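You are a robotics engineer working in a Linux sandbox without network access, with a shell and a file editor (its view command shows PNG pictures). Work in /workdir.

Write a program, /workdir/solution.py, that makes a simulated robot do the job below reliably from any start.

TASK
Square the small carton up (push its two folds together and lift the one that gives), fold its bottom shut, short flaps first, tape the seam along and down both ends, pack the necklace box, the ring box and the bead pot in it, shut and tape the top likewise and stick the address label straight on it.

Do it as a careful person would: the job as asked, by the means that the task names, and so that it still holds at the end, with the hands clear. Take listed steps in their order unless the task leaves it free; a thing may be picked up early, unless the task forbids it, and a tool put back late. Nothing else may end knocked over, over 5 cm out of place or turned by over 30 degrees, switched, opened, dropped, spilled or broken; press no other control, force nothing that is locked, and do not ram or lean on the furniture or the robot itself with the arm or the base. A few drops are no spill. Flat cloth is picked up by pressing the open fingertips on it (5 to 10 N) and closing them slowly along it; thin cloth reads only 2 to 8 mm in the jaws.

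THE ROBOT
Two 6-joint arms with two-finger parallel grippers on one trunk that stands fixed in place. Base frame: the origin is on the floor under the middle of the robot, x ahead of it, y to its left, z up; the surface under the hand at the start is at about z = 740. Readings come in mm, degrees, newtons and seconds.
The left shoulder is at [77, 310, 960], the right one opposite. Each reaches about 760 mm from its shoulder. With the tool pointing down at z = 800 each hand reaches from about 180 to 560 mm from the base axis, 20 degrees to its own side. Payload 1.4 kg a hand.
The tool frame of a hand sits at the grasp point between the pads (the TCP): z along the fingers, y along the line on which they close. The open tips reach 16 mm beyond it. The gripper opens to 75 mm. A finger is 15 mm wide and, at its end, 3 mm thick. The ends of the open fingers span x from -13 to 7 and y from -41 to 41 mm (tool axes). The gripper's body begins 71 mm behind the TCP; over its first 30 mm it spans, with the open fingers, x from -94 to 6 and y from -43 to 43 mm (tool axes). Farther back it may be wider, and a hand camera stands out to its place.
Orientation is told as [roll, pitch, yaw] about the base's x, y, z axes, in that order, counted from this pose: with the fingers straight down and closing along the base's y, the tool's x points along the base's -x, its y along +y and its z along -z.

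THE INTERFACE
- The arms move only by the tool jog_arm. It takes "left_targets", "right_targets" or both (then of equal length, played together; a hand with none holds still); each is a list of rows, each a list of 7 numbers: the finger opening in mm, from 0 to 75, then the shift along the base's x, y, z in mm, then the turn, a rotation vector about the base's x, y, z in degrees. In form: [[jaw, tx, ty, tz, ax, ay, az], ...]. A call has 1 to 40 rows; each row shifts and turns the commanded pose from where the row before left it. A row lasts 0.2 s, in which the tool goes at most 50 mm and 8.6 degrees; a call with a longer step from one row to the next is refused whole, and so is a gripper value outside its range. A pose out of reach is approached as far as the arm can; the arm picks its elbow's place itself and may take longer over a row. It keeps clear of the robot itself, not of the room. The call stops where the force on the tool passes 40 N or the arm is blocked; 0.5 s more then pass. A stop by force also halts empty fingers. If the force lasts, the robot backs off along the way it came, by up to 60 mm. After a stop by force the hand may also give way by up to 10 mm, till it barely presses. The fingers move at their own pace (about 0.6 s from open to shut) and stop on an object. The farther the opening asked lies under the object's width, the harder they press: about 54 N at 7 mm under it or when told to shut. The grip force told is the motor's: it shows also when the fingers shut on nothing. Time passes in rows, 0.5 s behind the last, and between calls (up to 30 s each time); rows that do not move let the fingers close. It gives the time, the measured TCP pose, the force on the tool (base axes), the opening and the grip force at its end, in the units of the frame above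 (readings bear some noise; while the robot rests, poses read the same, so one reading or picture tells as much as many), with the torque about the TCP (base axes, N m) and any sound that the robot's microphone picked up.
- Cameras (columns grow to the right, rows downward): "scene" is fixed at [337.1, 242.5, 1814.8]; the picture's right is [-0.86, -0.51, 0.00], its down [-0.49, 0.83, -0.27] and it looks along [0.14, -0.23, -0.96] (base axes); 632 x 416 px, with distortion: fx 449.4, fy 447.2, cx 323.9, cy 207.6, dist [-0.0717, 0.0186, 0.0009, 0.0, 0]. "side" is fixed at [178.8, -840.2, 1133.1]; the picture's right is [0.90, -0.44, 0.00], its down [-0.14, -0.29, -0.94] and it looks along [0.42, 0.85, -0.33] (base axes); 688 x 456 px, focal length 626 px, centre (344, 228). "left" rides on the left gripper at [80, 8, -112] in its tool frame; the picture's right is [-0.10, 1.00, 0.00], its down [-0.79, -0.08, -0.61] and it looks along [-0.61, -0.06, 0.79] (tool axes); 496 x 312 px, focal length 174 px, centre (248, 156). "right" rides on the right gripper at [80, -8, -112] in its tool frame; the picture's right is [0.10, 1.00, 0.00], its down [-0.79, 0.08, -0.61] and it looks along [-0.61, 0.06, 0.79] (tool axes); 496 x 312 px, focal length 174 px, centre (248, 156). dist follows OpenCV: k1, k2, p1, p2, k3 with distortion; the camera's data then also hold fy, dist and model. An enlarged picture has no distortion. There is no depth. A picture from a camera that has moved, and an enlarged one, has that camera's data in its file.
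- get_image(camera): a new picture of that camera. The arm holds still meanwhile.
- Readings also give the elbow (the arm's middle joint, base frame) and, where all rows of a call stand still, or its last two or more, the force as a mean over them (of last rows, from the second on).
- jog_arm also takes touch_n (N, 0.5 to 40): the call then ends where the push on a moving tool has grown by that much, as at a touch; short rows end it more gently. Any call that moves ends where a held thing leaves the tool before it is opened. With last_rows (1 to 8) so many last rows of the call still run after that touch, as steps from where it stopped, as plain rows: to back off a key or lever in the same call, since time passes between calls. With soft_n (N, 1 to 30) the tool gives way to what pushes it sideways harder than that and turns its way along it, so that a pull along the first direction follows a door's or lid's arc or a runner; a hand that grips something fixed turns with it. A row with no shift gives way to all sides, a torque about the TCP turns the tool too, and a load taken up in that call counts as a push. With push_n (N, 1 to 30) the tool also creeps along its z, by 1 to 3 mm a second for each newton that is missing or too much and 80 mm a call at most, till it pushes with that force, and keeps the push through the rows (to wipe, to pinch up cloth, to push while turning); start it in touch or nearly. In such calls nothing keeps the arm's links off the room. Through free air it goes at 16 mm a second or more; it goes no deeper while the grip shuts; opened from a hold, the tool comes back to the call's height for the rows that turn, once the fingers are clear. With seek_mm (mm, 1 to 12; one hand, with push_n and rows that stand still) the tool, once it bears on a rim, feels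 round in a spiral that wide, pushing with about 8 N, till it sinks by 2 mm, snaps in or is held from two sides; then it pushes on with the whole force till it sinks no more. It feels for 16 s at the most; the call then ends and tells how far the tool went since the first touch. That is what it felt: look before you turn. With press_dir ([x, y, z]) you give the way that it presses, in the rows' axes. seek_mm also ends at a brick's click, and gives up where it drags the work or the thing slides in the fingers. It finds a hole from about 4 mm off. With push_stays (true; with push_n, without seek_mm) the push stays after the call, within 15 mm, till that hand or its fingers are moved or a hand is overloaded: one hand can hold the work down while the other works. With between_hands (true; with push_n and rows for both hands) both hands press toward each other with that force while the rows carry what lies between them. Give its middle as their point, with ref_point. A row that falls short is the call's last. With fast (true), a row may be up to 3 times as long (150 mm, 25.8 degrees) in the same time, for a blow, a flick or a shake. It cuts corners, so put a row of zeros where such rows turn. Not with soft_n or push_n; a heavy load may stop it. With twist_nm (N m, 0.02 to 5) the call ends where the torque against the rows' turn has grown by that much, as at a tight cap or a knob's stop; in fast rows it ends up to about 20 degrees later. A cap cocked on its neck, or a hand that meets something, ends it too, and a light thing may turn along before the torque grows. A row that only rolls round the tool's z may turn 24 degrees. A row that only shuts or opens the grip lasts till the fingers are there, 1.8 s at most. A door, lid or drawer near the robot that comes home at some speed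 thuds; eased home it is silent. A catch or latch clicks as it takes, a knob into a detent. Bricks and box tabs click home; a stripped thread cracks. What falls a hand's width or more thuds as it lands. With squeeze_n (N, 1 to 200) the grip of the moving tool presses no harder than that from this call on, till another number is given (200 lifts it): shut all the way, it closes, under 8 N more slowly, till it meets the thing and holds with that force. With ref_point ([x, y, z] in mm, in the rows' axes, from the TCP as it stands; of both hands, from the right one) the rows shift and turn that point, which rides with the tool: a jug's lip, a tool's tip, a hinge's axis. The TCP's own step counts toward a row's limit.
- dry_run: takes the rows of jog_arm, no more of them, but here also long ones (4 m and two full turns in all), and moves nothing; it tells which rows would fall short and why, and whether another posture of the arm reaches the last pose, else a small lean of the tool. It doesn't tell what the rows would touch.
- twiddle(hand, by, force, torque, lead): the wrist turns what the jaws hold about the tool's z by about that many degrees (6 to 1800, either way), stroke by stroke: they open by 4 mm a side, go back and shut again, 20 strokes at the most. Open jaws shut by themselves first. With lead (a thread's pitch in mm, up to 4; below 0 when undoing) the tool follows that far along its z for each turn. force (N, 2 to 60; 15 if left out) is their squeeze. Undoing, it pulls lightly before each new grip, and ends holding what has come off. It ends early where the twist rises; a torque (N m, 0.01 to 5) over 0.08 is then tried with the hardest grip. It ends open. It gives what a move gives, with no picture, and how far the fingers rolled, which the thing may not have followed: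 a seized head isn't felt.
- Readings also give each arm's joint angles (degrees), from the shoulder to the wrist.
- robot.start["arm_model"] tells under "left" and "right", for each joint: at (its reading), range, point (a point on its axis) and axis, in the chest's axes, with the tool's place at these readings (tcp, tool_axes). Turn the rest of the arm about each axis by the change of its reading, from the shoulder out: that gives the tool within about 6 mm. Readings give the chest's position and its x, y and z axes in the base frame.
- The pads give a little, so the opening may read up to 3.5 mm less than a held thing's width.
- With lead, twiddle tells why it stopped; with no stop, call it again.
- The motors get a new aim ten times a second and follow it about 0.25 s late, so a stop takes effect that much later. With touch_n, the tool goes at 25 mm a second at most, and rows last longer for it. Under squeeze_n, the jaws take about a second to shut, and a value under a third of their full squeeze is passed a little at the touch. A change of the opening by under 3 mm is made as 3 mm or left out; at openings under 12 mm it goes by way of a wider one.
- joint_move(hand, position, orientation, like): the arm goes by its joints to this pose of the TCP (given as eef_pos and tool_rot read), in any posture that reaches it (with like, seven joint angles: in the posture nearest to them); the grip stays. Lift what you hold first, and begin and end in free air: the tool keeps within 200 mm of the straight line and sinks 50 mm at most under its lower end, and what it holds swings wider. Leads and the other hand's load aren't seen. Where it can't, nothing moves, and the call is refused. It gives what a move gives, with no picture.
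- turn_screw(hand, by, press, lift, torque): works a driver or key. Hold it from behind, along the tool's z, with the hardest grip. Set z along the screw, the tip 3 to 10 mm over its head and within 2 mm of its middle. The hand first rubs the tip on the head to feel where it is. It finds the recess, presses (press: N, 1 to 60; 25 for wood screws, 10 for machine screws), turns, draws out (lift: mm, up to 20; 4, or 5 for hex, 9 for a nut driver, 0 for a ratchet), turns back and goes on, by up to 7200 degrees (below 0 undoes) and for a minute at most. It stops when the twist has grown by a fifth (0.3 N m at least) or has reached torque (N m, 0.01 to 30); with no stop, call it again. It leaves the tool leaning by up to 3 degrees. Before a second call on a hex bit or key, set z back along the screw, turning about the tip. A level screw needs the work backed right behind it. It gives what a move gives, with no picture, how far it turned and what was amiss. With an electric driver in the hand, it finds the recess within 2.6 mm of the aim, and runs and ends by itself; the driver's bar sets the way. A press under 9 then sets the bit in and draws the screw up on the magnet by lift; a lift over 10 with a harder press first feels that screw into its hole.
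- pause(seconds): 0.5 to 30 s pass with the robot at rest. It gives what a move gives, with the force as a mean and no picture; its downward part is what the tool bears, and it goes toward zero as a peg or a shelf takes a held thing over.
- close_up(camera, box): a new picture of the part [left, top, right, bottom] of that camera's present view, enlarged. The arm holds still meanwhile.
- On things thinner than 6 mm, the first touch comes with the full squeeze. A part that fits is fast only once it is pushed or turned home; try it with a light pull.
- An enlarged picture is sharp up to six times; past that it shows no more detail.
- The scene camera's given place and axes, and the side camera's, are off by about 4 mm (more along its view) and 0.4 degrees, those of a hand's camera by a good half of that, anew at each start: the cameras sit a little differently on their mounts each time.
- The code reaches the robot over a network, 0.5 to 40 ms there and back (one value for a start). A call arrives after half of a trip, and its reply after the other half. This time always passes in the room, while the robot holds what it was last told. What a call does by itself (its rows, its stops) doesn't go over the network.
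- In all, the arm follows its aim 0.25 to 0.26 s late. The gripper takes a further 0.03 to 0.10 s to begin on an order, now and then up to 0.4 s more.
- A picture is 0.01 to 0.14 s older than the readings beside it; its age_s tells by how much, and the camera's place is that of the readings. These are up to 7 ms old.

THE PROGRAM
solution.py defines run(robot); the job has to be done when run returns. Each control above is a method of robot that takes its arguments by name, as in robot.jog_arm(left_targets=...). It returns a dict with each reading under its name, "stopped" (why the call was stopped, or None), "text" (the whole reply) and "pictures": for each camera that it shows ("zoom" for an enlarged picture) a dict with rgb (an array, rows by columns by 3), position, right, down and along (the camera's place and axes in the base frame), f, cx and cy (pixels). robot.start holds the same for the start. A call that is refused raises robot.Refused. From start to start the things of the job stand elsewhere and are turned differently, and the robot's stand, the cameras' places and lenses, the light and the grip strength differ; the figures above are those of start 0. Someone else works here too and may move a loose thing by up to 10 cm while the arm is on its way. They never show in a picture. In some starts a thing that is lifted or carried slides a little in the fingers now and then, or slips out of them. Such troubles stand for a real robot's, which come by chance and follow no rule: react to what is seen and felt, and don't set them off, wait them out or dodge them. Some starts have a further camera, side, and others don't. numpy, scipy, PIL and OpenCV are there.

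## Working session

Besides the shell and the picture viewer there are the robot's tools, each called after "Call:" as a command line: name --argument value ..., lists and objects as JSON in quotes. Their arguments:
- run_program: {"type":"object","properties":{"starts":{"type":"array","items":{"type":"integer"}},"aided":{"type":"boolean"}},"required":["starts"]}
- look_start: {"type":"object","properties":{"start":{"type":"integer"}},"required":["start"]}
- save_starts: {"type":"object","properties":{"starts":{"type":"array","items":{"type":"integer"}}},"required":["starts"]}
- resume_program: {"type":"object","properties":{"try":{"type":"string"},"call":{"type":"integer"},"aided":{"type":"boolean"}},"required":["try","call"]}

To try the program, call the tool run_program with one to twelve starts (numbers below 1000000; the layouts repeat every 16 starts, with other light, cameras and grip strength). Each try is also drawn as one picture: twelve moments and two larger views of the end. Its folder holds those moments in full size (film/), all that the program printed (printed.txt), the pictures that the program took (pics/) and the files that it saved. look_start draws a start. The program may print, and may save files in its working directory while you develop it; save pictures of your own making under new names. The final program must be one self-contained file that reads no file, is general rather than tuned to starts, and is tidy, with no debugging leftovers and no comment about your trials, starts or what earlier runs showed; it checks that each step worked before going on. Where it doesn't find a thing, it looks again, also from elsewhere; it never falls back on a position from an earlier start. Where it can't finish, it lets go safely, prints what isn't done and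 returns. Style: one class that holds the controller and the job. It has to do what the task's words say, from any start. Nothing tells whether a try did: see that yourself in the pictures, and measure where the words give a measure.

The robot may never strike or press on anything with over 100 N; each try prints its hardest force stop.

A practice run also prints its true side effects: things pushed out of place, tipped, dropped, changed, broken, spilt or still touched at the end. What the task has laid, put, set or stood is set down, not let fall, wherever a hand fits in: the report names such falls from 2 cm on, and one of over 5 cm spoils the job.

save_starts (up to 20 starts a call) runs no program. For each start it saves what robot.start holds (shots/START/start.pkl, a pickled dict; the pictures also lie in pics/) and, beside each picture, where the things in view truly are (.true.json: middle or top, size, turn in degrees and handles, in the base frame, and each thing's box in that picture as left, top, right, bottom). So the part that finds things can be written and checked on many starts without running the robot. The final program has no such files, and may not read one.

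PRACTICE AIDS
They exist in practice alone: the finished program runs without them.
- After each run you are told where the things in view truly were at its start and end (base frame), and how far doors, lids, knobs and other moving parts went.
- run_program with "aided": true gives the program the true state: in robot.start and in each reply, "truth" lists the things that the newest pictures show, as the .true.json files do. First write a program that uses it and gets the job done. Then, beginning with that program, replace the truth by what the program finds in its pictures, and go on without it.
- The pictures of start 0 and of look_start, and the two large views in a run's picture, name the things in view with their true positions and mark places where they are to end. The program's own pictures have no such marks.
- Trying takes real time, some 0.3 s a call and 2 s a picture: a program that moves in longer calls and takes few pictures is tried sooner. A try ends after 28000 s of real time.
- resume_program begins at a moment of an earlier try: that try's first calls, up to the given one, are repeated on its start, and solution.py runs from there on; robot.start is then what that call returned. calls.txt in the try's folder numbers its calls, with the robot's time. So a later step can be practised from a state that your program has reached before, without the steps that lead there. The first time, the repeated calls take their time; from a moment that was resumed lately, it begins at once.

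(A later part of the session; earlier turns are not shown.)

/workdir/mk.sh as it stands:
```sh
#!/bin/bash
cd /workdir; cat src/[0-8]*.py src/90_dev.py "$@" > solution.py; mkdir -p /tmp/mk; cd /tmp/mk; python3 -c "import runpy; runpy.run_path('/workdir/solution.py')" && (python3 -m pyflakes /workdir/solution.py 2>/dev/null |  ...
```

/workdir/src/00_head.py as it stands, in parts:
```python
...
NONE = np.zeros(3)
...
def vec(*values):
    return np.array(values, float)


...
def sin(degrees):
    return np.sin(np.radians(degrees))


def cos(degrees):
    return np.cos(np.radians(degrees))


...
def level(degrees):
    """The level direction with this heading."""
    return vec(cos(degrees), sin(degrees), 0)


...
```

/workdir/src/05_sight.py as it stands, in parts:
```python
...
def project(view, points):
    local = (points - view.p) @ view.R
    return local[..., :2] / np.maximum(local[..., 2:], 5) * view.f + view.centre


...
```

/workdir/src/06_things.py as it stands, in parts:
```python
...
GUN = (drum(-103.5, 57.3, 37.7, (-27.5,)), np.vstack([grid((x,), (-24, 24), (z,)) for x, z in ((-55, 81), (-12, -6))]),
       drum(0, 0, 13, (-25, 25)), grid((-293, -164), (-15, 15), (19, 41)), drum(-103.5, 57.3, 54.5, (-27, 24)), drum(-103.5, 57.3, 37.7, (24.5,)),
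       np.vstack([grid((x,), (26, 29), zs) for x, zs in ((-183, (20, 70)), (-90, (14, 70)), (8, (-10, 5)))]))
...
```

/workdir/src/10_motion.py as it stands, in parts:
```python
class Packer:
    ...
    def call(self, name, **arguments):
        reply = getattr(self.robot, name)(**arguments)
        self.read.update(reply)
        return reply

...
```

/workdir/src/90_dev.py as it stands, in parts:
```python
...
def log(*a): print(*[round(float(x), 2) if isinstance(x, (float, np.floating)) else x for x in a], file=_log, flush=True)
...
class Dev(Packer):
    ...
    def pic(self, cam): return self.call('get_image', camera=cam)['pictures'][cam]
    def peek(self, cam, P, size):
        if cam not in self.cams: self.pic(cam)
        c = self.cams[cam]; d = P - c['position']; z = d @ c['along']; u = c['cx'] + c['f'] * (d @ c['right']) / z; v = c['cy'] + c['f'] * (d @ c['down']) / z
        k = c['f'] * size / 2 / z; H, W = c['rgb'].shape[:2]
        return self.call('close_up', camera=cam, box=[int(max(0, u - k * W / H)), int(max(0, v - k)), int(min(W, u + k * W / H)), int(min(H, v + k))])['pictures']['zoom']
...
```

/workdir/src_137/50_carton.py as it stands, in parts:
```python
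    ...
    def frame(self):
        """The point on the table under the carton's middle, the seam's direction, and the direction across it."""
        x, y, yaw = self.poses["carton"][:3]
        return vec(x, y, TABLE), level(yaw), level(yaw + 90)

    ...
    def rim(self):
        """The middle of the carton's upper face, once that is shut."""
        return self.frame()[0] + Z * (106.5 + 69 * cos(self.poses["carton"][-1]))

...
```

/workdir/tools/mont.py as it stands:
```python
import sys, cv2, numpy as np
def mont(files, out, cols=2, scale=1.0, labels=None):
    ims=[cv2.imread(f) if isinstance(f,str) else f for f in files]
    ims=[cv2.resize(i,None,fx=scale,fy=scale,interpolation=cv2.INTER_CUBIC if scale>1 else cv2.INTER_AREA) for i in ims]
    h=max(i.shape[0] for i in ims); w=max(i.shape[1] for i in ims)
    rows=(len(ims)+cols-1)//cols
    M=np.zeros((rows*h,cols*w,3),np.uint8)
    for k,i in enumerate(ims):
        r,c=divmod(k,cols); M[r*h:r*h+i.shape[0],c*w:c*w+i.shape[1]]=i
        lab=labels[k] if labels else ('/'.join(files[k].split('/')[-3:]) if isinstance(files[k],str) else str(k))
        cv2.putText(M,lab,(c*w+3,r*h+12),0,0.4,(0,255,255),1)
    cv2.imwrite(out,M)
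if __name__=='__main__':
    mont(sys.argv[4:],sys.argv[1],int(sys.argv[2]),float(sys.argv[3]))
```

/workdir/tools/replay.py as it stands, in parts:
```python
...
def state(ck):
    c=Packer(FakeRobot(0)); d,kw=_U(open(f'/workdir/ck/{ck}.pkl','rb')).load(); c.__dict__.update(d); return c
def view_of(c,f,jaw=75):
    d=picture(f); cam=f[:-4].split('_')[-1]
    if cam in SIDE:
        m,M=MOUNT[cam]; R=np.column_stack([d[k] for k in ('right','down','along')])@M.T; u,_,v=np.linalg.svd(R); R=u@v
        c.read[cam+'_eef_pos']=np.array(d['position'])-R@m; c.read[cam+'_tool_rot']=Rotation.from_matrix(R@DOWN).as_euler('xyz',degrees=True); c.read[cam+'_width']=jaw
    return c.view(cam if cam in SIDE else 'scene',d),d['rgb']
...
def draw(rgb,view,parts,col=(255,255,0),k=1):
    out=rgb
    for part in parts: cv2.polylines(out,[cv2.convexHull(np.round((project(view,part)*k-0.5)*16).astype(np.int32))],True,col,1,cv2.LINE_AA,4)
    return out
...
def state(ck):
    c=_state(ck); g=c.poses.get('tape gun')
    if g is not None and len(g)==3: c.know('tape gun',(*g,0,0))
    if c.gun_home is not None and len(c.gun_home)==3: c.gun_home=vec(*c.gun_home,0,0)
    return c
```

Call:
resume_program --try "141_start82" --call 187 --aided true

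```text
start 82: the program ran to its end; ended at 401 s after 5 calls; force stops 0; side effects: order carton back bottom is still touched; order carton front bottom is still touched; order gun is still touched; picture: runs/144_start82/film.png
truly, at the start (base frame, mm): necklace box middle [497.0, 101.0, 753.0], turned 110.0 degrees; small carton inside top [394.0, -122.0, 813.0], turned -90.0 degrees; ring box middle [560.0, 265.0, 758.0], turned 19.0 degrees; bead pot middle [370.0, 194.0, 767.0], turned -110.0 degrees; address label middle [660.0, 131.0, 815.0], turned -120.0 degrees; small carton left bottom flap middle [356.0, -91.0, 748.0], turned to 0.0 degrees (shut 90.0, open 0.0); small carton front bottom flap middle [352.0, -122.0, 742.0], turned to 0.0 degrees (shut 90.0, open 0.0); small carton back bottom flap middle [351.0, -261.0, 751.0], turned to 0.0 degrees (shut 90.0, open 0.0); small carton left wall middle [439.0, -92.0, 748.0], turned to 2.0 degrees (shut 90.0, open 0.0); small carton right bottom flap middle [355.0, -292.0, 744.0], turned to -0.0 degrees (shut 90.0, open 0.0); small carton back wall middle [437.0, -262.0, 751.0], turned to 178.0 degrees (shut 90.0, open 0.0); small carton right wall middle [437.0, -293.0, 744.0], turned to 2.0 degrees (shut 90.0, open 0.0); small carton left top flap middle [521.0, -93.0, 748.0], turned to 0.0 degrees (shut 90.0, open 0.0); small carton front top flap middle [525.0, -123.0, 742.0], turned to 0.0 degrees (shut 90.0, open 0.0); small carton back top flap middle [524.0, -263.0, 751.0], turned to 0.0 degrees (shut 90.0, open 0.0); small carton right top flap middle [519.0, -293.0, 744.0], turned to -0.0 degrees (shut 90.0, open 0.0)
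truly, at the end (base frame, mm): small carton middle [396.0, -157.0, 861.0], turned -38.0 degrees; necklace box middle [501.0, 146.0, 753.0], turned 155.0 degrees; small carton inside top [440.0, -101.0, 906.0], turned -38.0 degrees; ring box middle [560.0, 265.0, 758.0], turned 19.0 degrees; bead pot middle [370.0, 194.0, 767.0], turned -110.0 degrees; address label middle [660.0, 131.0, 815.0], turned -120.0 degrees; small carton back bottom flap middle [464.0, -74.0, 912.0], turned to 90.3 degrees (shut 90.0, open 0.0); small carton front bottom flap middle [418.0, -129.0, 912.0], turned to 90.3 degrees (shut 90.0, open 0.0); small carton left bottom flap middle [389.0, -61.0, 908.0], turned to 90.0 degrees (shut 90.0, open 0.0); small carton right bottom flap middle [493.0, -142.0, 908.0], turned to 90.0 degrees (shut 90.0, open 0.0); red tape gun middle [575.0, -207.0, 1008.0], turned 121.0 degrees; small carton back wall middle [486.0, -46.0, 861.0], turned to 90.7 degrees (shut 90.0, open 0.0); small carton left wall middle [361.0, -38.0, 861.0], turned to 89.3 degrees (shut 90.0, open 0.0); small carton right wall middle [521.0, -165.0, 861.0], turned to 89.3 degrees (shut 90.0, open 0.0); small carton back top flap middle [486.0, -46.0, 775.0], turned to 1.7 degrees (shut 90.0, open 0.0); small carton front top flap middle [396.0, -157.0, 775.0], turned to 0.5 degrees (shut 90.0, open 0.0)
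truly, parts that move: small carton left bottom flap turns from 90 (shut) to 0 (open) degrees: 0 at the start, 0 to 90 on the way, 90 at the end; small carton front bottom flap turns from 90 (shut) to 0 (open) degrees: 0 at the start, 0 to 90.3 on the way, 90.3 at the end; small carton back bottom flap turns from 90 (shut) to 0 (open) degrees: 0 at the start, 0 to 90.3 on the way, 90.3 at the end; small carton left wall turns from 90 (shut) to 0 (open) degrees: 2 at the start, 2 to 89.3 on the way, 89.3 at the end; small carton right bottom flap turns from 90 (shut) to 0 (open) degrees: -0 at the start, -0 to 90 on the way, 90 at the end; small carton back wall turns from 90 (shut) to 0 (open) degrees: 178 at the start, 90.7 to 178 on the way, 90.7 at the end; small carton right wall turns from 90 (shut) to 0 (open) degrees: 2 at the start, 2 to 89.3 on the way, 89.3 at the end; small carton left top flap turns from 90 (shut) to 0 (open) degrees: 0 at the start, 0 to 0 on the way, 0 at the end
```

Call:
resume_program --try "141_start82" --call 179 --aided true

```text
start 82: the program ran to its end; ended at 382 s after 5 calls; force stops 0; side effects: order gun is still touched; picture: runs/145_start82/film.png
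truly, at the start (base frame, mm): necklace box middle [497.0, 101.0, 753.0], turned 110.0 degrees; small carton inside top [394.0, -122.0, 813.0], turned -90.0 degrees; ring box middle [560.0, 265.0, 758.0], turned 19.0 degrees; bead pot middle [370.0, 194.0, 767.0], turned -110.0 degrees; address label middle [660.0, 131.0, 815.0], turned -120.0 degrees; small carton left bottom flap middle [356.0, -91.0, 748.0], turned to 0.0 degrees (shut 90.0, open 0.0); small carton front bottom flap middle [352.0, -122.0, 742.0], turned to 0.0 degrees (shut 90.0, open 0.0); small carton back bottom flap middle [351.0, -261.0, 751.0], turned to 0.0 degrees (shut 90.0, open 0.0); small carton left wall middle [439.0, -92.0, 748.0], turned to 2.0 degrees (shut 90.0, open 0.0); small carton right bottom flap middle [355.0, -292.0, 744.0], turned to -0.0 degrees (shut 90.0, open 0.0); small carton back wall middle [437.0, -262.0, 751.0], turned to 178.0 degrees (shut 90.0, open 0.0); small carton right wall middle [437.0, -293.0, 744.0], turned to 2.0 degrees (shut 90.0, open 0.0); small carton left top flap middle [521.0, -93.0, 748.0], turned to 0.0 degrees (shut 90.0, open 0.0); small carton front top flap middle [525.0, -123.0, 742.0], turned to 0.0 degrees (shut 90.0, open 0.0); small carton back top flap middle [524.0, -263.0, 751.0], turned to 0.0 degrees (shut 90.0, open 0.0); small carton right top flap middle [519.0, -293.0, 744.0], turned to -0.0 degrees (shut 90.0, open 0.0)
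truly, at the end (base frame, mm): small carton middle [395.0, -157.0, 861.0], turned -38.0 degrees; necklace box middle [501.0, 146.0, 753.0], turned 155.0 degrees; small carton inside top [440.0, -101.0, 906.0], turned -38.0 degrees; ring box middle [560.0, 265.0, 758.0], turned 19.0 degrees; bead pot middle [370.0, 194.0, 767.0], turned -110.0 degrees; address label middle [660.0, 131.0, 815.0], turned -120.0 degrees; red tape gun middle [550.0, -565.0, 794.0], turned 30.0 degrees; small carton back bottom flap middle [474.0, -61.0, 942.0], turned to 32.7 degrees (shut 90.0, open 0.0); small carton front bottom flap middle [410.0, -139.0, 939.0], turned to 41.0 degrees (shut 90.0, open 0.0); small carton right bottom flap middle [493.0, -142.0, 911.0], turned to 86.3 degrees (shut 90.0, open 0.0); small carton back wall middle [486.0, -46.0, 861.0], turned to 91.2 degrees (shut 90.0, open 0.0); small carton left wall middle [361.0, -39.0, 861.0], turned to 88.8 degrees (shut 90.0, open 0.0); small carton right wall middle [521.0, -165.0, 861.0], turned to 88.8 degrees (shut 90.0, open 0.0); small carton back top flap middle [486.0, -47.0, 775.0], turned to 1.1 degrees (shut 90.0, open 0.0); small carton front top flap middle [395.0, -157.0, 775.0], turned to 0.5 degrees (shut 90.0, open 0.0); small carton left top flap middle [361.0, -39.0, 779.0], turned to 0.0 degrees (shut 90.0, open 0.0)
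truly, parts that move: small carton left bottom flap turns from 90 (shut) to 0 (open) degrees: 0 at the start, 0 to 87.1 on the way, 87.1 at the end; small carton front bottom flap turns from 90 (shut) to 0 (open) degrees: 0 at the start, 0 to 41 on the way, 41 at the end; small carton back bottom flap turns from 90 (shut) to 0 (open) degrees: 0 at the start, 0 to 32.7 on the way, 32.7 at the end; small carton left wall turns from 90 (shut) to 0 (open) degrees: 2 at the start, 2 to 88.8 on the way, 88.8 at the end; small carton right bottom flap turns from 90 (shut) to 0 (open) degrees: -0 at the start, -0 to 86.3 on the way, 86.3 at the end; small carton back wall turns from 90 (shut) to 0 (open) degrees: 178 at the start, 91.2 to 178 on the way, 91.2 at the end; small carton right wall turns from 90 (shut) to 0 (open) degrees: 2 at the start, 2 to 88.8 on the way, 88.8 at the end; small carton left top flap turns from 90 (shut) to 0 (open) degrees: 0 at the start, 0 to 0 on the way, 0 at the end
```

```bash
cd /workdir; cat runs/144_start82/log.txt runs/145_start82/log.txt | cut -c1-500; ls runs/144_start82/pics runs/145_start82/pics; python3 tools/mont.py view/a.png 3 1.0 $(ls runs/145_start82/pics/*right.png runs/144_start82/pics/*right.png runs/144_start82/pics/*zoom.png runs/145_start82/pics/*zoom.png)
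```

```text
red tape gun {'name': 'red tape gun', 'centre': [575.0, -207.0, 1008.0], 'size': [307.0, 125.0, 58.0], 'yaw': 121.0, 'tilt': 91, 'foot_top_z': [852.0, 1164.0], 'handles': [[563.0, -200.0, 1102.0]], 'n': 2}
[566.5, -189.4, 1067.3] [5.6, -74.4, 47.8] 21.8
END cpu 0.06
red tape gun {'name': 'red tape gun', 'centre': [551.0, -565.0, 794.0], 'size': [307.0, 125.0, 58.0], 'yaw': 30.0, 'tilt': 0, 'foot_top_z': [764.0, 823.0], 'handles': [[478.0, -626.0, 794.0]], 'n': 2}
[513.1, -614.3, 790.0] [0.8, 18.9, -150.9] 21.8
END cpu 0.06
runs/144_start82/pics:
228_right.json
228_right.png
229_scene.json
229_scene.png
230_zoom.json
230_zoom.png
231_side.json
231_side.png
232_zoom.json
232_zoom.png

runs/145_start82/pics:
219_right.json
219_right.png
220_scene.json
220_scene.png
221_zoom.json
221_zoom.png
222_side.json
222_side.png
223_zoom.json
223_zoom.png
```

View /workdir/view/a.png

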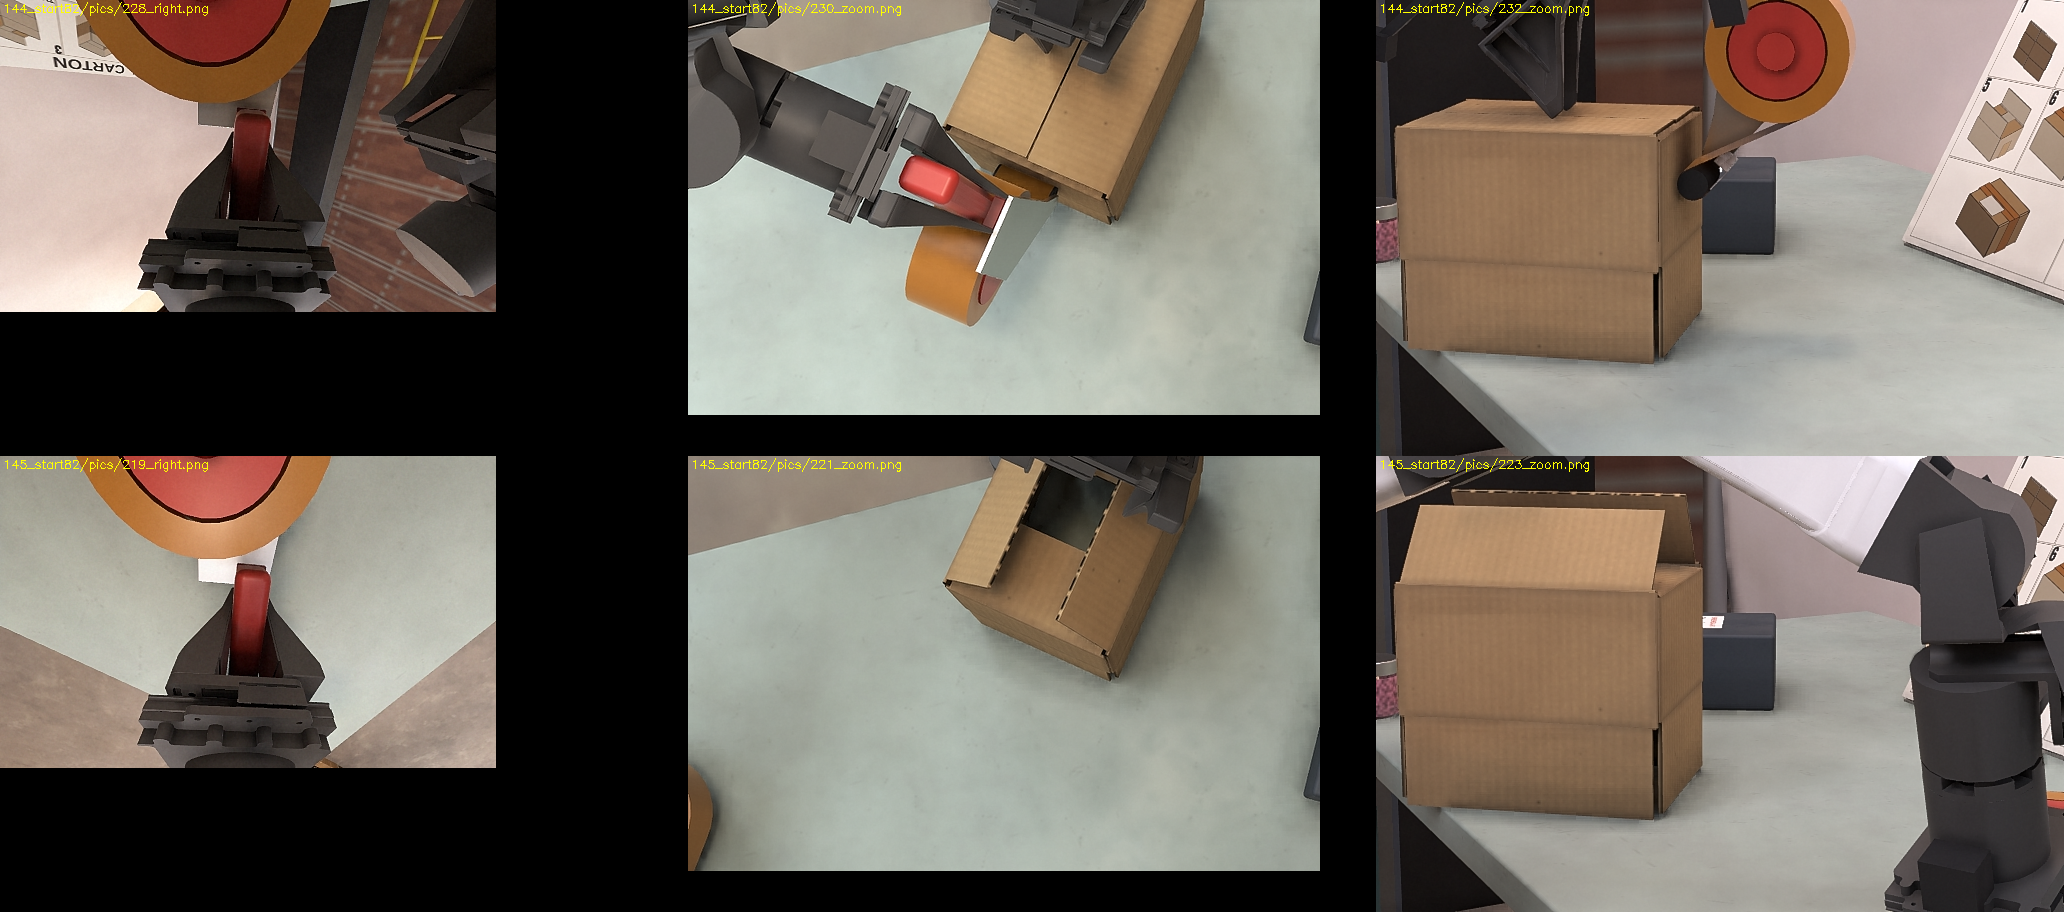

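```bash
cd /workdir; cat > dev/a.py <<'E'
def main(c,n):
    c.pic('scene'); t=c.truth['red tape gun']; log(t); P=vec(*t['centre'][:2],865)-55*level(-38)
    c.peek('scene',P,130)
    try: c.peek('side',P,110)
    except Exception as e: log(e)
    c.pic('left')
E
./mk.sh dev/a.py; ls runs/137_start8*/pics/000_side.png; grep -n "heard" runs/137_start82/log.txt | head
```

```text
built
runs/137_start80/pics/000_side.png
runs/137_start81/pics/000_side.png
runs/137_start82/pics/000_side.png
runs/137_start83/pics/000_side.png
runs/137_start84/pics/000_side.png
runs/137_start85/pics/000_side.png
runs/137_start86/pics/000_side.png
runs/137_start87/pics/000_side.png
runs/137_start88/pics/000_side.png
runs/137_start89/pics/000_side.png
```

Call:
resume_program --try "141_start82" --call 188 --aided true

```text
start 82: the program ran to its end; ended at 402 s after 5 calls; force stops 0; side effects: order carton back bottom is still touched; order carton front bottom is still touched; order gun is still touched; picture: runs/146_start82/film.png
truly, at the start (base frame, mm): necklace box middle [497.0, 101.0, 753.0], turned 110.0 degrees; small carton inside top [394.0, -122.0, 813.0], turned -90.0 degrees; ring box middle [560.0, 265.0, 758.0], turned 19.0 degrees; bead pot middle [370.0, 194.0, 767.0], turned -110.0 degrees; address label middle [660.0, 131.0, 815.0], turned -120.0 degrees; small carton left bottom flap middle [356.0, -91.0, 748.0], turned to 0.0 degrees (shut 90.0, open 0.0); small carton front bottom flap middle [352.0, -122.0, 742.0], turned to 0.0 degrees (shut 90.0, open 0.0); small carton back bottom flap middle [351.0, -261.0, 751.0], turned to 0.0 degrees (shut 90.0, open 0.0); small carton left wall middle [439.0, -92.0, 748.0], turned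 to 2.0 degrees (shut 90.0, open 0.0); small carton right bottom flap middle [355.0, -292.0, 744.0], turned to -0.0 degrees (shut 90.0, open 0.0); small carton back wall middle [437.0, -262.0, 751.0], turned to 178.0 degrees (shut 90.0, open 0.0); small carton right wall middle [437.0, -293.0, 744.0], turned to 2.0 degrees (shut 90.0, open 0.0); small carton left top flap middle [521.0, -93.0, 748.0], turned to 0.0 degrees (shut 90.0, open 0.0); small carton front top flap middle [525.0, -123.0, 742.0], turned to 0.0 degrees (shut 90.0, open 0.0); small carton back top flap middle [524.0, -263.0, 751.0], turned to 0.0 degrees (shut 90.0, open 0.0); small carton right top flap middle [519.0, -293.0, 744.0], turned to -0.0 degrees (shut 90.0, open 0.0)
truly, at the end (base frame, mm): small carton middle [396.0, -157.0, 861.0], turned -38.0 degrees; necklace box middle [501.0, 146.0, 753.0], turned 155.0 degrees; small carton inside top [440.0, -101.0, 906.0], turned -38.0 degrees; ring box middle [560.0, 265.0, 758.0], turned 19.0 degrees; bead pot middle [370.0, 194.0, 767.0], turned -110.0 degrees; address label middle [660.0, 131.0, 815.0], turned -120.0 degrees; small carton back bottom flap middle [464.0, -74.0, 912.0], turned to 90.3 degrees (shut 90.0, open 0.0); small carton front bottom flap middle [418.0, -129.0, 912.0], turned to 90.3 degrees (shut 90.0, open 0.0); small carton left bottom flap middle [389.0, -61.0, 908.0], turned to 90.0 degrees (shut 90.0, open 0.0); small carton right bottom flap middle [493.0, -142.0, 908.0], turned to 90.0 degrees (shut 90.0, open 0.0); red tape gun middle [574.0, -207.0, 1008.0], turned 115.0 degrees; small carton back wall middle [486.0, -46.0, 861.0], turned to 90.7 degrees (shut 90.0, open 0.0); small carton right wall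 middle [521.0, -165.0, 861.0], turned to 89.3 degrees (shut 90.0, open 0.0); small carton back top flap middle [486.0, -46.0, 775.0], turned to 1.7 degrees (shut 90.0, open 0.0); small carton front top flap middle [396.0, -157.0, 775.0], turned to 0.5 degrees (shut 90.0, open 0.0); small carton left top flap middle [361.0, -38.0, 779.0], turned to 0.0 degrees (shut 90.0, open 0.0)
truly, parts that move: small carton left bottom flap turns from 90 (shut) to 0 (open) degrees: 0 at the start, 0 to 90 on the way, 90 at the end; small carton front bottom flap turns from 90 (shut) to 0 (open) degrees: 0 at the start, 0 to 90.3 on the way, 90.3 at the end; small carton back bottom flap turns from 90 (shut) to 0 (open) degrees: 0 at the start, 0 to 90.3 on the way, 90.3 at the end; small carton left wall turns from 90 (shut) to 0 (open) degrees: 2 at the start, 2 to 2 on the way, 2 at the end; small carton right bottom flap turns from 90 (shut) to 0 (open) degrees: -0 at the start, -0 to 90 on the way, 90 at the end; small carton back wall turns from 90 (shut) to 0 (open) degrees: 178 at the start, 90.7 to 178 on the way, 90.7 at the end; small carton right wall turns from 90 (shut) to 0 (open) degrees: 2 at the start, 2 to 89.3 on the way, 89.3 at the end; small carton left top flap turns from 90 (shut) to 0 (open) degrees: 0 at the start, 0 to 0 on the way, 0 at the end
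```

Call:
resume_program --try "143_start86" --call 222 --aided true

```text
start 86: the program ran to its end; ended at 491 s after 5 calls; force stops 0; side effects: order carton back bottom is still touched; order carton front bottom is still touched; picture: runs/147_start86/film.png
truly, at the start (base frame, mm): small carton middle [381.0, -57.0, 742.0], turned -58.0 degrees; necklace box middle [415.0, 233.0, 753.0], turned 32.0 degrees; small carton inside top [343.0, -80.0, 813.0], turned -58.0 degrees; ring box middle [595.0, 11.0, 758.0], turned -173.0 degrees; bead pot middle [393.0, 112.0, 767.0], turned 92.0 degrees; address label middle [535.0, 241.0, 815.0], turned -88.0 degrees; small carton left bottom flap middle [295.0, -74.0, 748.0], turned to 0.0 degrees (shut 90.0, open 0.0); small carton front bottom flap middle [307.0, -102.0, 742.0], turned to 0.0 degrees (shut 90.0, open 0.0); small carton left wall middle [365.0, -31.0, 748.0], turned to 2.0 degrees (shut 90.0, open 0.0); small carton back bottom flap middle [380.0, -221.0, 751.0], turned to 0.0 degrees (shut 90.0, open 0.0); small carton back wall middle [454.0, -176.0, 751.0], turned to 178.0 degrees (shut 90.0, open 0.0); small carton right bottom flap middle [400.0, -245.0, 744.0], turned to -0.0 degrees (shut 90.0, open 0.0); small carton left top flap middle [435.0, 12.0, 748.0], turned to 0.0 degrees (shut 90.0, open 0.0); small carton front top flap middle [454.0, -11.0, 742.0], turned to 0.0 degrees (shut 90.0, open 0.0); small carton right wall middle [470.0, -202.0, 744.0], turned to 2.0 degrees (shut 90.0, open 0.0); small carton back top flap middle [528.0, -131.0, 751.0], turned to 0.0 degrees (shut 90.0, open 0.0)
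truly, at the end (base frame, mm): small carton middle [395.0, -169.0, 861.0], turned -39.0 degrees; necklace box middle [415.0, 233.0, 753.0], turned 32.0 degrees; small carton inside top [439.0, -113.0, 906.0], turned -39.0 degrees; ring box middle [540.0, 114.0, 758.0], turned -173.0 degrees; bead pot middle [346.0, 118.0, 767.0], turned 93.0 degrees; address label middle [535.0, 241.0, 815.0], turned -88.0 degrees; small carton back bottom flap middle [463.0, -85.0, 912.0], turned to 90.3 degrees (shut 90.0, open 0.0); small carton front bottom flap middle [417.0, -141.0, 912.0], turned to 90.3 degrees (shut 90.0, open 0.0); small carton left bottom flap middle [388.0, -72.0, 908.0], turned to 90.0 degrees (shut 90.0, open 0.0); small carton right bottom flap middle [492.0, -154.0, 908.0], turned to 90.0 degrees (shut 90.0, open 0.0); small carton back wall middle [485.0, -57.0, 861.0], turned to 90.6 degrees (shut 90.0, open 0.0); small carton left wall middle [360.0, -50.0, 861.0], turned to 89.4 degrees (shut 90.0, open 0.0); small carton right wall middle [520.0, -177.0, 861.0], turned to 89.4 degrees (shut 90.0, open 0.0); small carton back top flap middle [485.0, -58.0, 775.0], turned to 1.0 degrees (shut 90.0, open 0.0); small carton front top flap middle [395.0, -168.0, 775.0], turned to 1.1 degrees (shut 90.0, open 0.0); red tape gun middle [468.0, -535.0, 769.0], turned 76.0 degrees
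truly, parts that move: small carton left bottom flap turns from 90 (shut) to 0 (open) degrees: 0 at the start, 0 to 90 on the way, 90 at the end; small carton front bottom flap turns from 90 (shut) to 0 (open) degrees: 0 at the start, 0 to 90.3 on the way, 90.3 at the end; small carton left wall turns from 90 (shut) to 0 (open) degrees: 2 at the start, 2 to 89.4 on the way, 89.4 at the end; small carton back bottom flap turns from 90 (shut) to 0 (open) degrees: 0 at the start, 0 to 90.3 on the way, 90.3 at the end; small carton back wall turns from 90 (shut) to 0 (open) degrees: 178 at the start, 90.6 to 178 on the way, 90.6 at the end; small carton right bottom flap turns from 90 (shut) to 0 (open) degrees: -0 at the start, -0 to 90 on the way, 90 at the end; small carton left top flap turns from 90 (shut) to 0 (open) degrees: 0 at the start, 0 to 0 on the way, 0 at the end; small carton front top flap turns from 90 (shut) to 0 (open) degrees: 0 at the start, 0 to 1.1 on the way, 1.1 at the end
```

```bash
cd /workdir; cat runs/146_start82/log.txt; python3 tools/mont.py view/a.png 3 1.0 $(ls runs/146_start82/pics/*zoom.png runs/146_start82/pics/*left.png ); cat runs/147_start86/printed.txt; ls runs/147_start86; tail -12 runs/147_start86/calls.txt
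```

```text
{'name': 'red tape gun', 'centre': [574.0, -207.0, 1008.0], 'size': [307.0, 125.0, 58.0], 'yaw': 115.0, 'tilt': 91, 'foot_top_z': [853.0, 1164.0], 'handles': [[562.0, -199.0, 1102.0]], 'n': 1}
END cpu 0.06
calls.txt
film
film.png
log.txt
pics
printed.txt
solution.py
216 479.8 s jog_arm
217 479.8 s close_up
218 485.6 s jog_arm
219 486.9 s jog_arm
220 488.1 s jog_arm
221 489.2 s jog_arm
222 491.3 s jog_arm
223 491.3 s get_image
224 491.3 s close_up
225 491.3 s get_image
226 491.4 s close_up
227 491.4 s get_image
```

View /workdir/view/a.png

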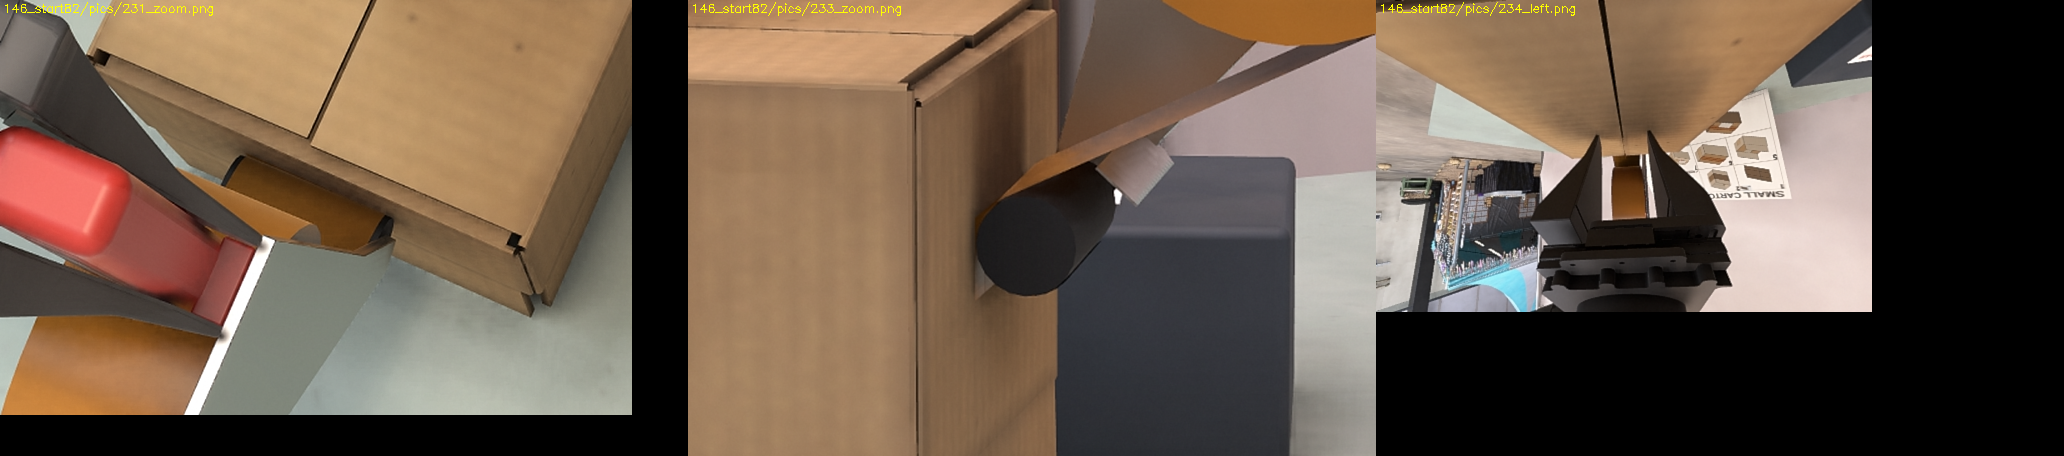

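```bash
cd /workdir; cat > dev/a.py <<'E'
def main(c,n):
    s=level(-38)
    def j(tag,d=NONE,t=NONE,k=2):
        r=c.call('jog_arm',right_targets=[[0.,*map(float,d/k),*map(float,t/k)]]*k+[[0.]*7])
        c.pic('scene'); g=c.truth['red tape gun']; log(tag,g['centre'],g['yaw'],g['tilt'],g['handles'],c.truth['small carton inside']['centre'] if 'centre' in c.truth['small carton inside'] else '',c.read['right_ft_force'],c.read['right_moment'])
    j('up',Z*8); j('up',Z*8)
    for k in range(4):
        j('press',-s*8); j('up',Z*5)
    c.peek('side',vec(525,-168,880),130)
E
./mk.sh dev/a.py
```

```text
built
```

Call:
resume_program --try "141_start82" --call 188 --aided true

```text
start 82: the program ran to its end; ended at 414 s after 22 calls; force stops 0; side effects: order carton back bottom is still touched; order carton front bottom is still touched; order gun is still touched; picture: runs/148_start82/film.png
truly, at the start (base frame, mm): necklace box middle [497.0, 101.0, 753.0], turned 110.0 degrees; small carton inside top [394.0, -122.0, 813.0], turned -90.0 degrees; ring box middle [560.0, 265.0, 758.0], turned 19.0 degrees; bead pot middle [370.0, 194.0, 767.0], turned -110.0 degrees; address label middle [660.0, 131.0, 815.0], turned -120.0 degrees; small carton left bottom flap middle [356.0, -91.0, 748.0], turned to 0.0 degrees (shut 90.0, open 0.0); small carton front bottom flap middle [352.0, -122.0, 742.0], turned to 0.0 degrees (shut 90.0, open 0.0); small carton back bottom flap middle [351.0, -261.0, 751.0], turned to 0.0 degrees (shut 90.0, open 0.0); small carton left wall middle [439.0, -92.0, 748.0], turned to 2.0 degrees (shut 90.0, open 0.0); small carton right bottom flap middle [355.0, -292.0, 744.0], turned to -0.0 degrees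 (shut 90.0, open 0.0); small carton back wall middle [437.0, -262.0, 751.0], turned to 178.0 degrees (shut 90.0, open 0.0); small carton right wall middle [437.0, -293.0, 744.0], turned to 2.0 degrees (shut 90.0, open 0.0); small carton left top flap middle [521.0, -93.0, 748.0], turned to 0.0 degrees (shut 90.0, open 0.0); small carton front top flap middle [525.0, -123.0, 742.0], turned to 0.0 degrees (shut 90.0, open 0.0); small carton back top flap middle [524.0, -263.0, 751.0], turned to 0.0 degrees (shut 90.0, open 0.0); small carton right top flap middle [519.0, -293.0, 744.0], turned to -0.0 degrees (shut 90.0, open 0.0)
truly, at the end (base frame, mm): small carton middle [396.0, -157.0, 861.0], turned -38.0 degrees; necklace box middle [501.0, 146.0, 753.0], turned 155.0 degrees; small carton inside top [440.0, -101.0, 906.0], turned -38.0 degrees; ring box middle [560.0, 265.0, 758.0], turned 19.0 degrees; bead pot middle [370.0, 194.0, 767.0], turned -110.0 degrees; address label middle [660.0, 131.0, 815.0], turned -120.0 degrees; small carton back bottom flap middle [464.0, -73.0, 912.0], turned to 90.3 degrees (shut 90.0, open 0.0); small carton front bottom flap middle [418.0, -129.0, 912.0], turned to 90.3 degrees (shut 90.0, open 0.0); small carton left bottom flap middle [389.0, -60.0, 908.0], turned to 90.0 degrees (shut 90.0, open 0.0); small carton right bottom flap middle [493.0, -142.0, 908.0], turned to 90.0 degrees (shut 90.0, open 0.0); red tape gun middle [564.0, -201.0, 1045.0], turned -13.0 degrees; small carton back wall middle [486.0, -46.0, 861.0], turned to 90.8 degrees (shut 90.0, open 0.0); small carton right wall middle [521.0, -165.0, 861.0], turned to 89.2 degrees (shut 90.0, open 0.0); small carton back top flap middle [486.0,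 -46.0, 775.0], turned to 1.7 degrees (shut 90.0, open 0.0); small carton front top flap middle [396.0, -157.0, 775.0], turned to 0.5 degrees (shut 90.0, open 0.0); small carton left top flap middle [361.0, -38.0, 779.0], turned to 0.0 degrees (shut 90.0, open 0.0)
truly, parts that move: small carton left bottom flap turns from 90 (shut) to 0 (open) degrees: 0 at the start, 0 to 90 on the way, 90 at the end; small carton front bottom flap turns from 90 (shut) to 0 (open) degrees: 0 at the start, 0 to 90.3 on the way, 90.3 at the end; small carton back bottom flap turns from 90 (shut) to 0 (open) degrees: 0 at the start, 0 to 90.3 on the way, 90.3 at the end; small carton left wall turns from 90 (shut) to 0 (open) degrees: 2 at the start, 2 to 2 on the way, 2 at the end; small carton right bottom flap turns from 90 (shut) to 0 (open) degrees: -0 at the start, -0 to 90 on the way, 90 at the end; small carton back wall turns from 90 (shut) to 0 (open) degrees: 178 at the start, 90.7 to 178 on the way, 90.8 at the end; small carton right wall turns from 90 (shut) to 0 (open) degrees: 2 at the start, 2 to 89.3 on the way, 89.2 at the end; small carton left top flap turns from 90 (shut) to 0 (open) degrees: 0 at the start, 0 to 0 on the way, 0 at the end
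```

```bash
cd /workdir; cat runs/148_start82/log.txt;  python3 tools/mont.py view/a.png 3 1.0 $(ls runs/148_start82/pics/*zoom.png)
```

```text
up [574.0, -207.0, 1013.0] 118.0 91 [[562.0, -199.0, 1107.0]]  [4.4, -3.4, -4.9] [-0.56, -0.8, -0.01]
   !#3 heard: rip
up [575.0, -207.0, 1020.0] 121.0 91 [[562.0, -199.0, 1114.0]]  [4.4, -3.3, -4.8] [-0.55, -0.8, -0.01]
press [572.0, -207.0, 1023.0] 105.0 91 [[559.0, -198.0, 1116.0]]  [4.8, -3.6, -4.5] [-0.63, -0.83, 0.01]
up [572.0, -207.0, 1024.0] 108.0 91 [[559.0, -198.0, 1118.0]]  [3.5, -3.6, -5.9] [-0.69, -0.82, 0.02]
press [569.0, -206.0, 1029.0] 33.0 91 [[554.0, -196.0, 1122.0]]  [7.6, -5.5, -3.7] [-0.75, -0.84, 0.11]
up [569.0, -206.0, 1033.0] 33.0 91 [[554.0, -196.0, 1126.0]]  [5.3, -4.2, -5.3] [-0.72, -0.89, 0.04]
press [567.0, -204.0, 1036.0] -3.0 91 [[550.0, -192.0, 1129.0]]  [6.8, -4.2, -4.6] [-0.82, -0.96, 0.15]
   !#15 heard: rip
up [567.0, -203.0, 1038.0] -6.0 91 [[550.0, -191.0, 1131.0]]  [5.1, -4.1, -6.0] [-0.79, -0.99, 0.14]
press [565.0, -201.0, 1043.0] -13.0 91 [[546.0, -189.0, 1135.0]]  [5.3, -5.6, -4.6] [-0.87, -0.95, 0.21]
up [564.0, -201.0, 1045.0] -13.0 91 [[546.0, -189.0, 1138.0]]  [4.9, -4.1, -4.8] [-0.84, -1.05, 0.12]
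END cpu 0.14
```

```bash
cd /workdir; cat > dev/h1.py <<'E'
exec(open('/workdir/tools/replay.py').read())
out=[]
for ck,f in (('141_82_167','141_start82/pics/221_zoom.png'),('142_83_229','142_start83/pics/286_zoom.png'),('143_86_202','143_start86/pics/256_zoom.png')):
    c=state(ck); v,rgb=view_of(c,'/workdir/runs/'+f); rgb=cv2.resize(np.ascontiguousarray(rgb),None,fx=2,fy=2)
    middle,seam,across=c.rim(),*c.frame()[1:]; pitch=92
    G=np.column_stack([seam*cos(pitch)-Z*sin(pitch),across,seam*sin(pitch)+Z*cos(pitch)]); r=middle+seam*155-46*Z
    draw(rgb,v,[r+p@G.T for p in GUN[2:]],k=2); u=(project(v,r+G@vec(-140,0,40))*2).astype(int)
    y0=max(u[1]-250,0); x0=max(u[0]-250,0); cv2.imwrite(f'/tmp/h{len(out)}.png',rgb[y0:y0+500,x0:x0+500,::-1]); out.append(f'/tmp/h{len(out)}.png')
os.system('python3 tools/mont.py view/a.png 3 1.2 '+' '.join(out))
E
python3 dev/h1.py
```

```text
(no output)
```

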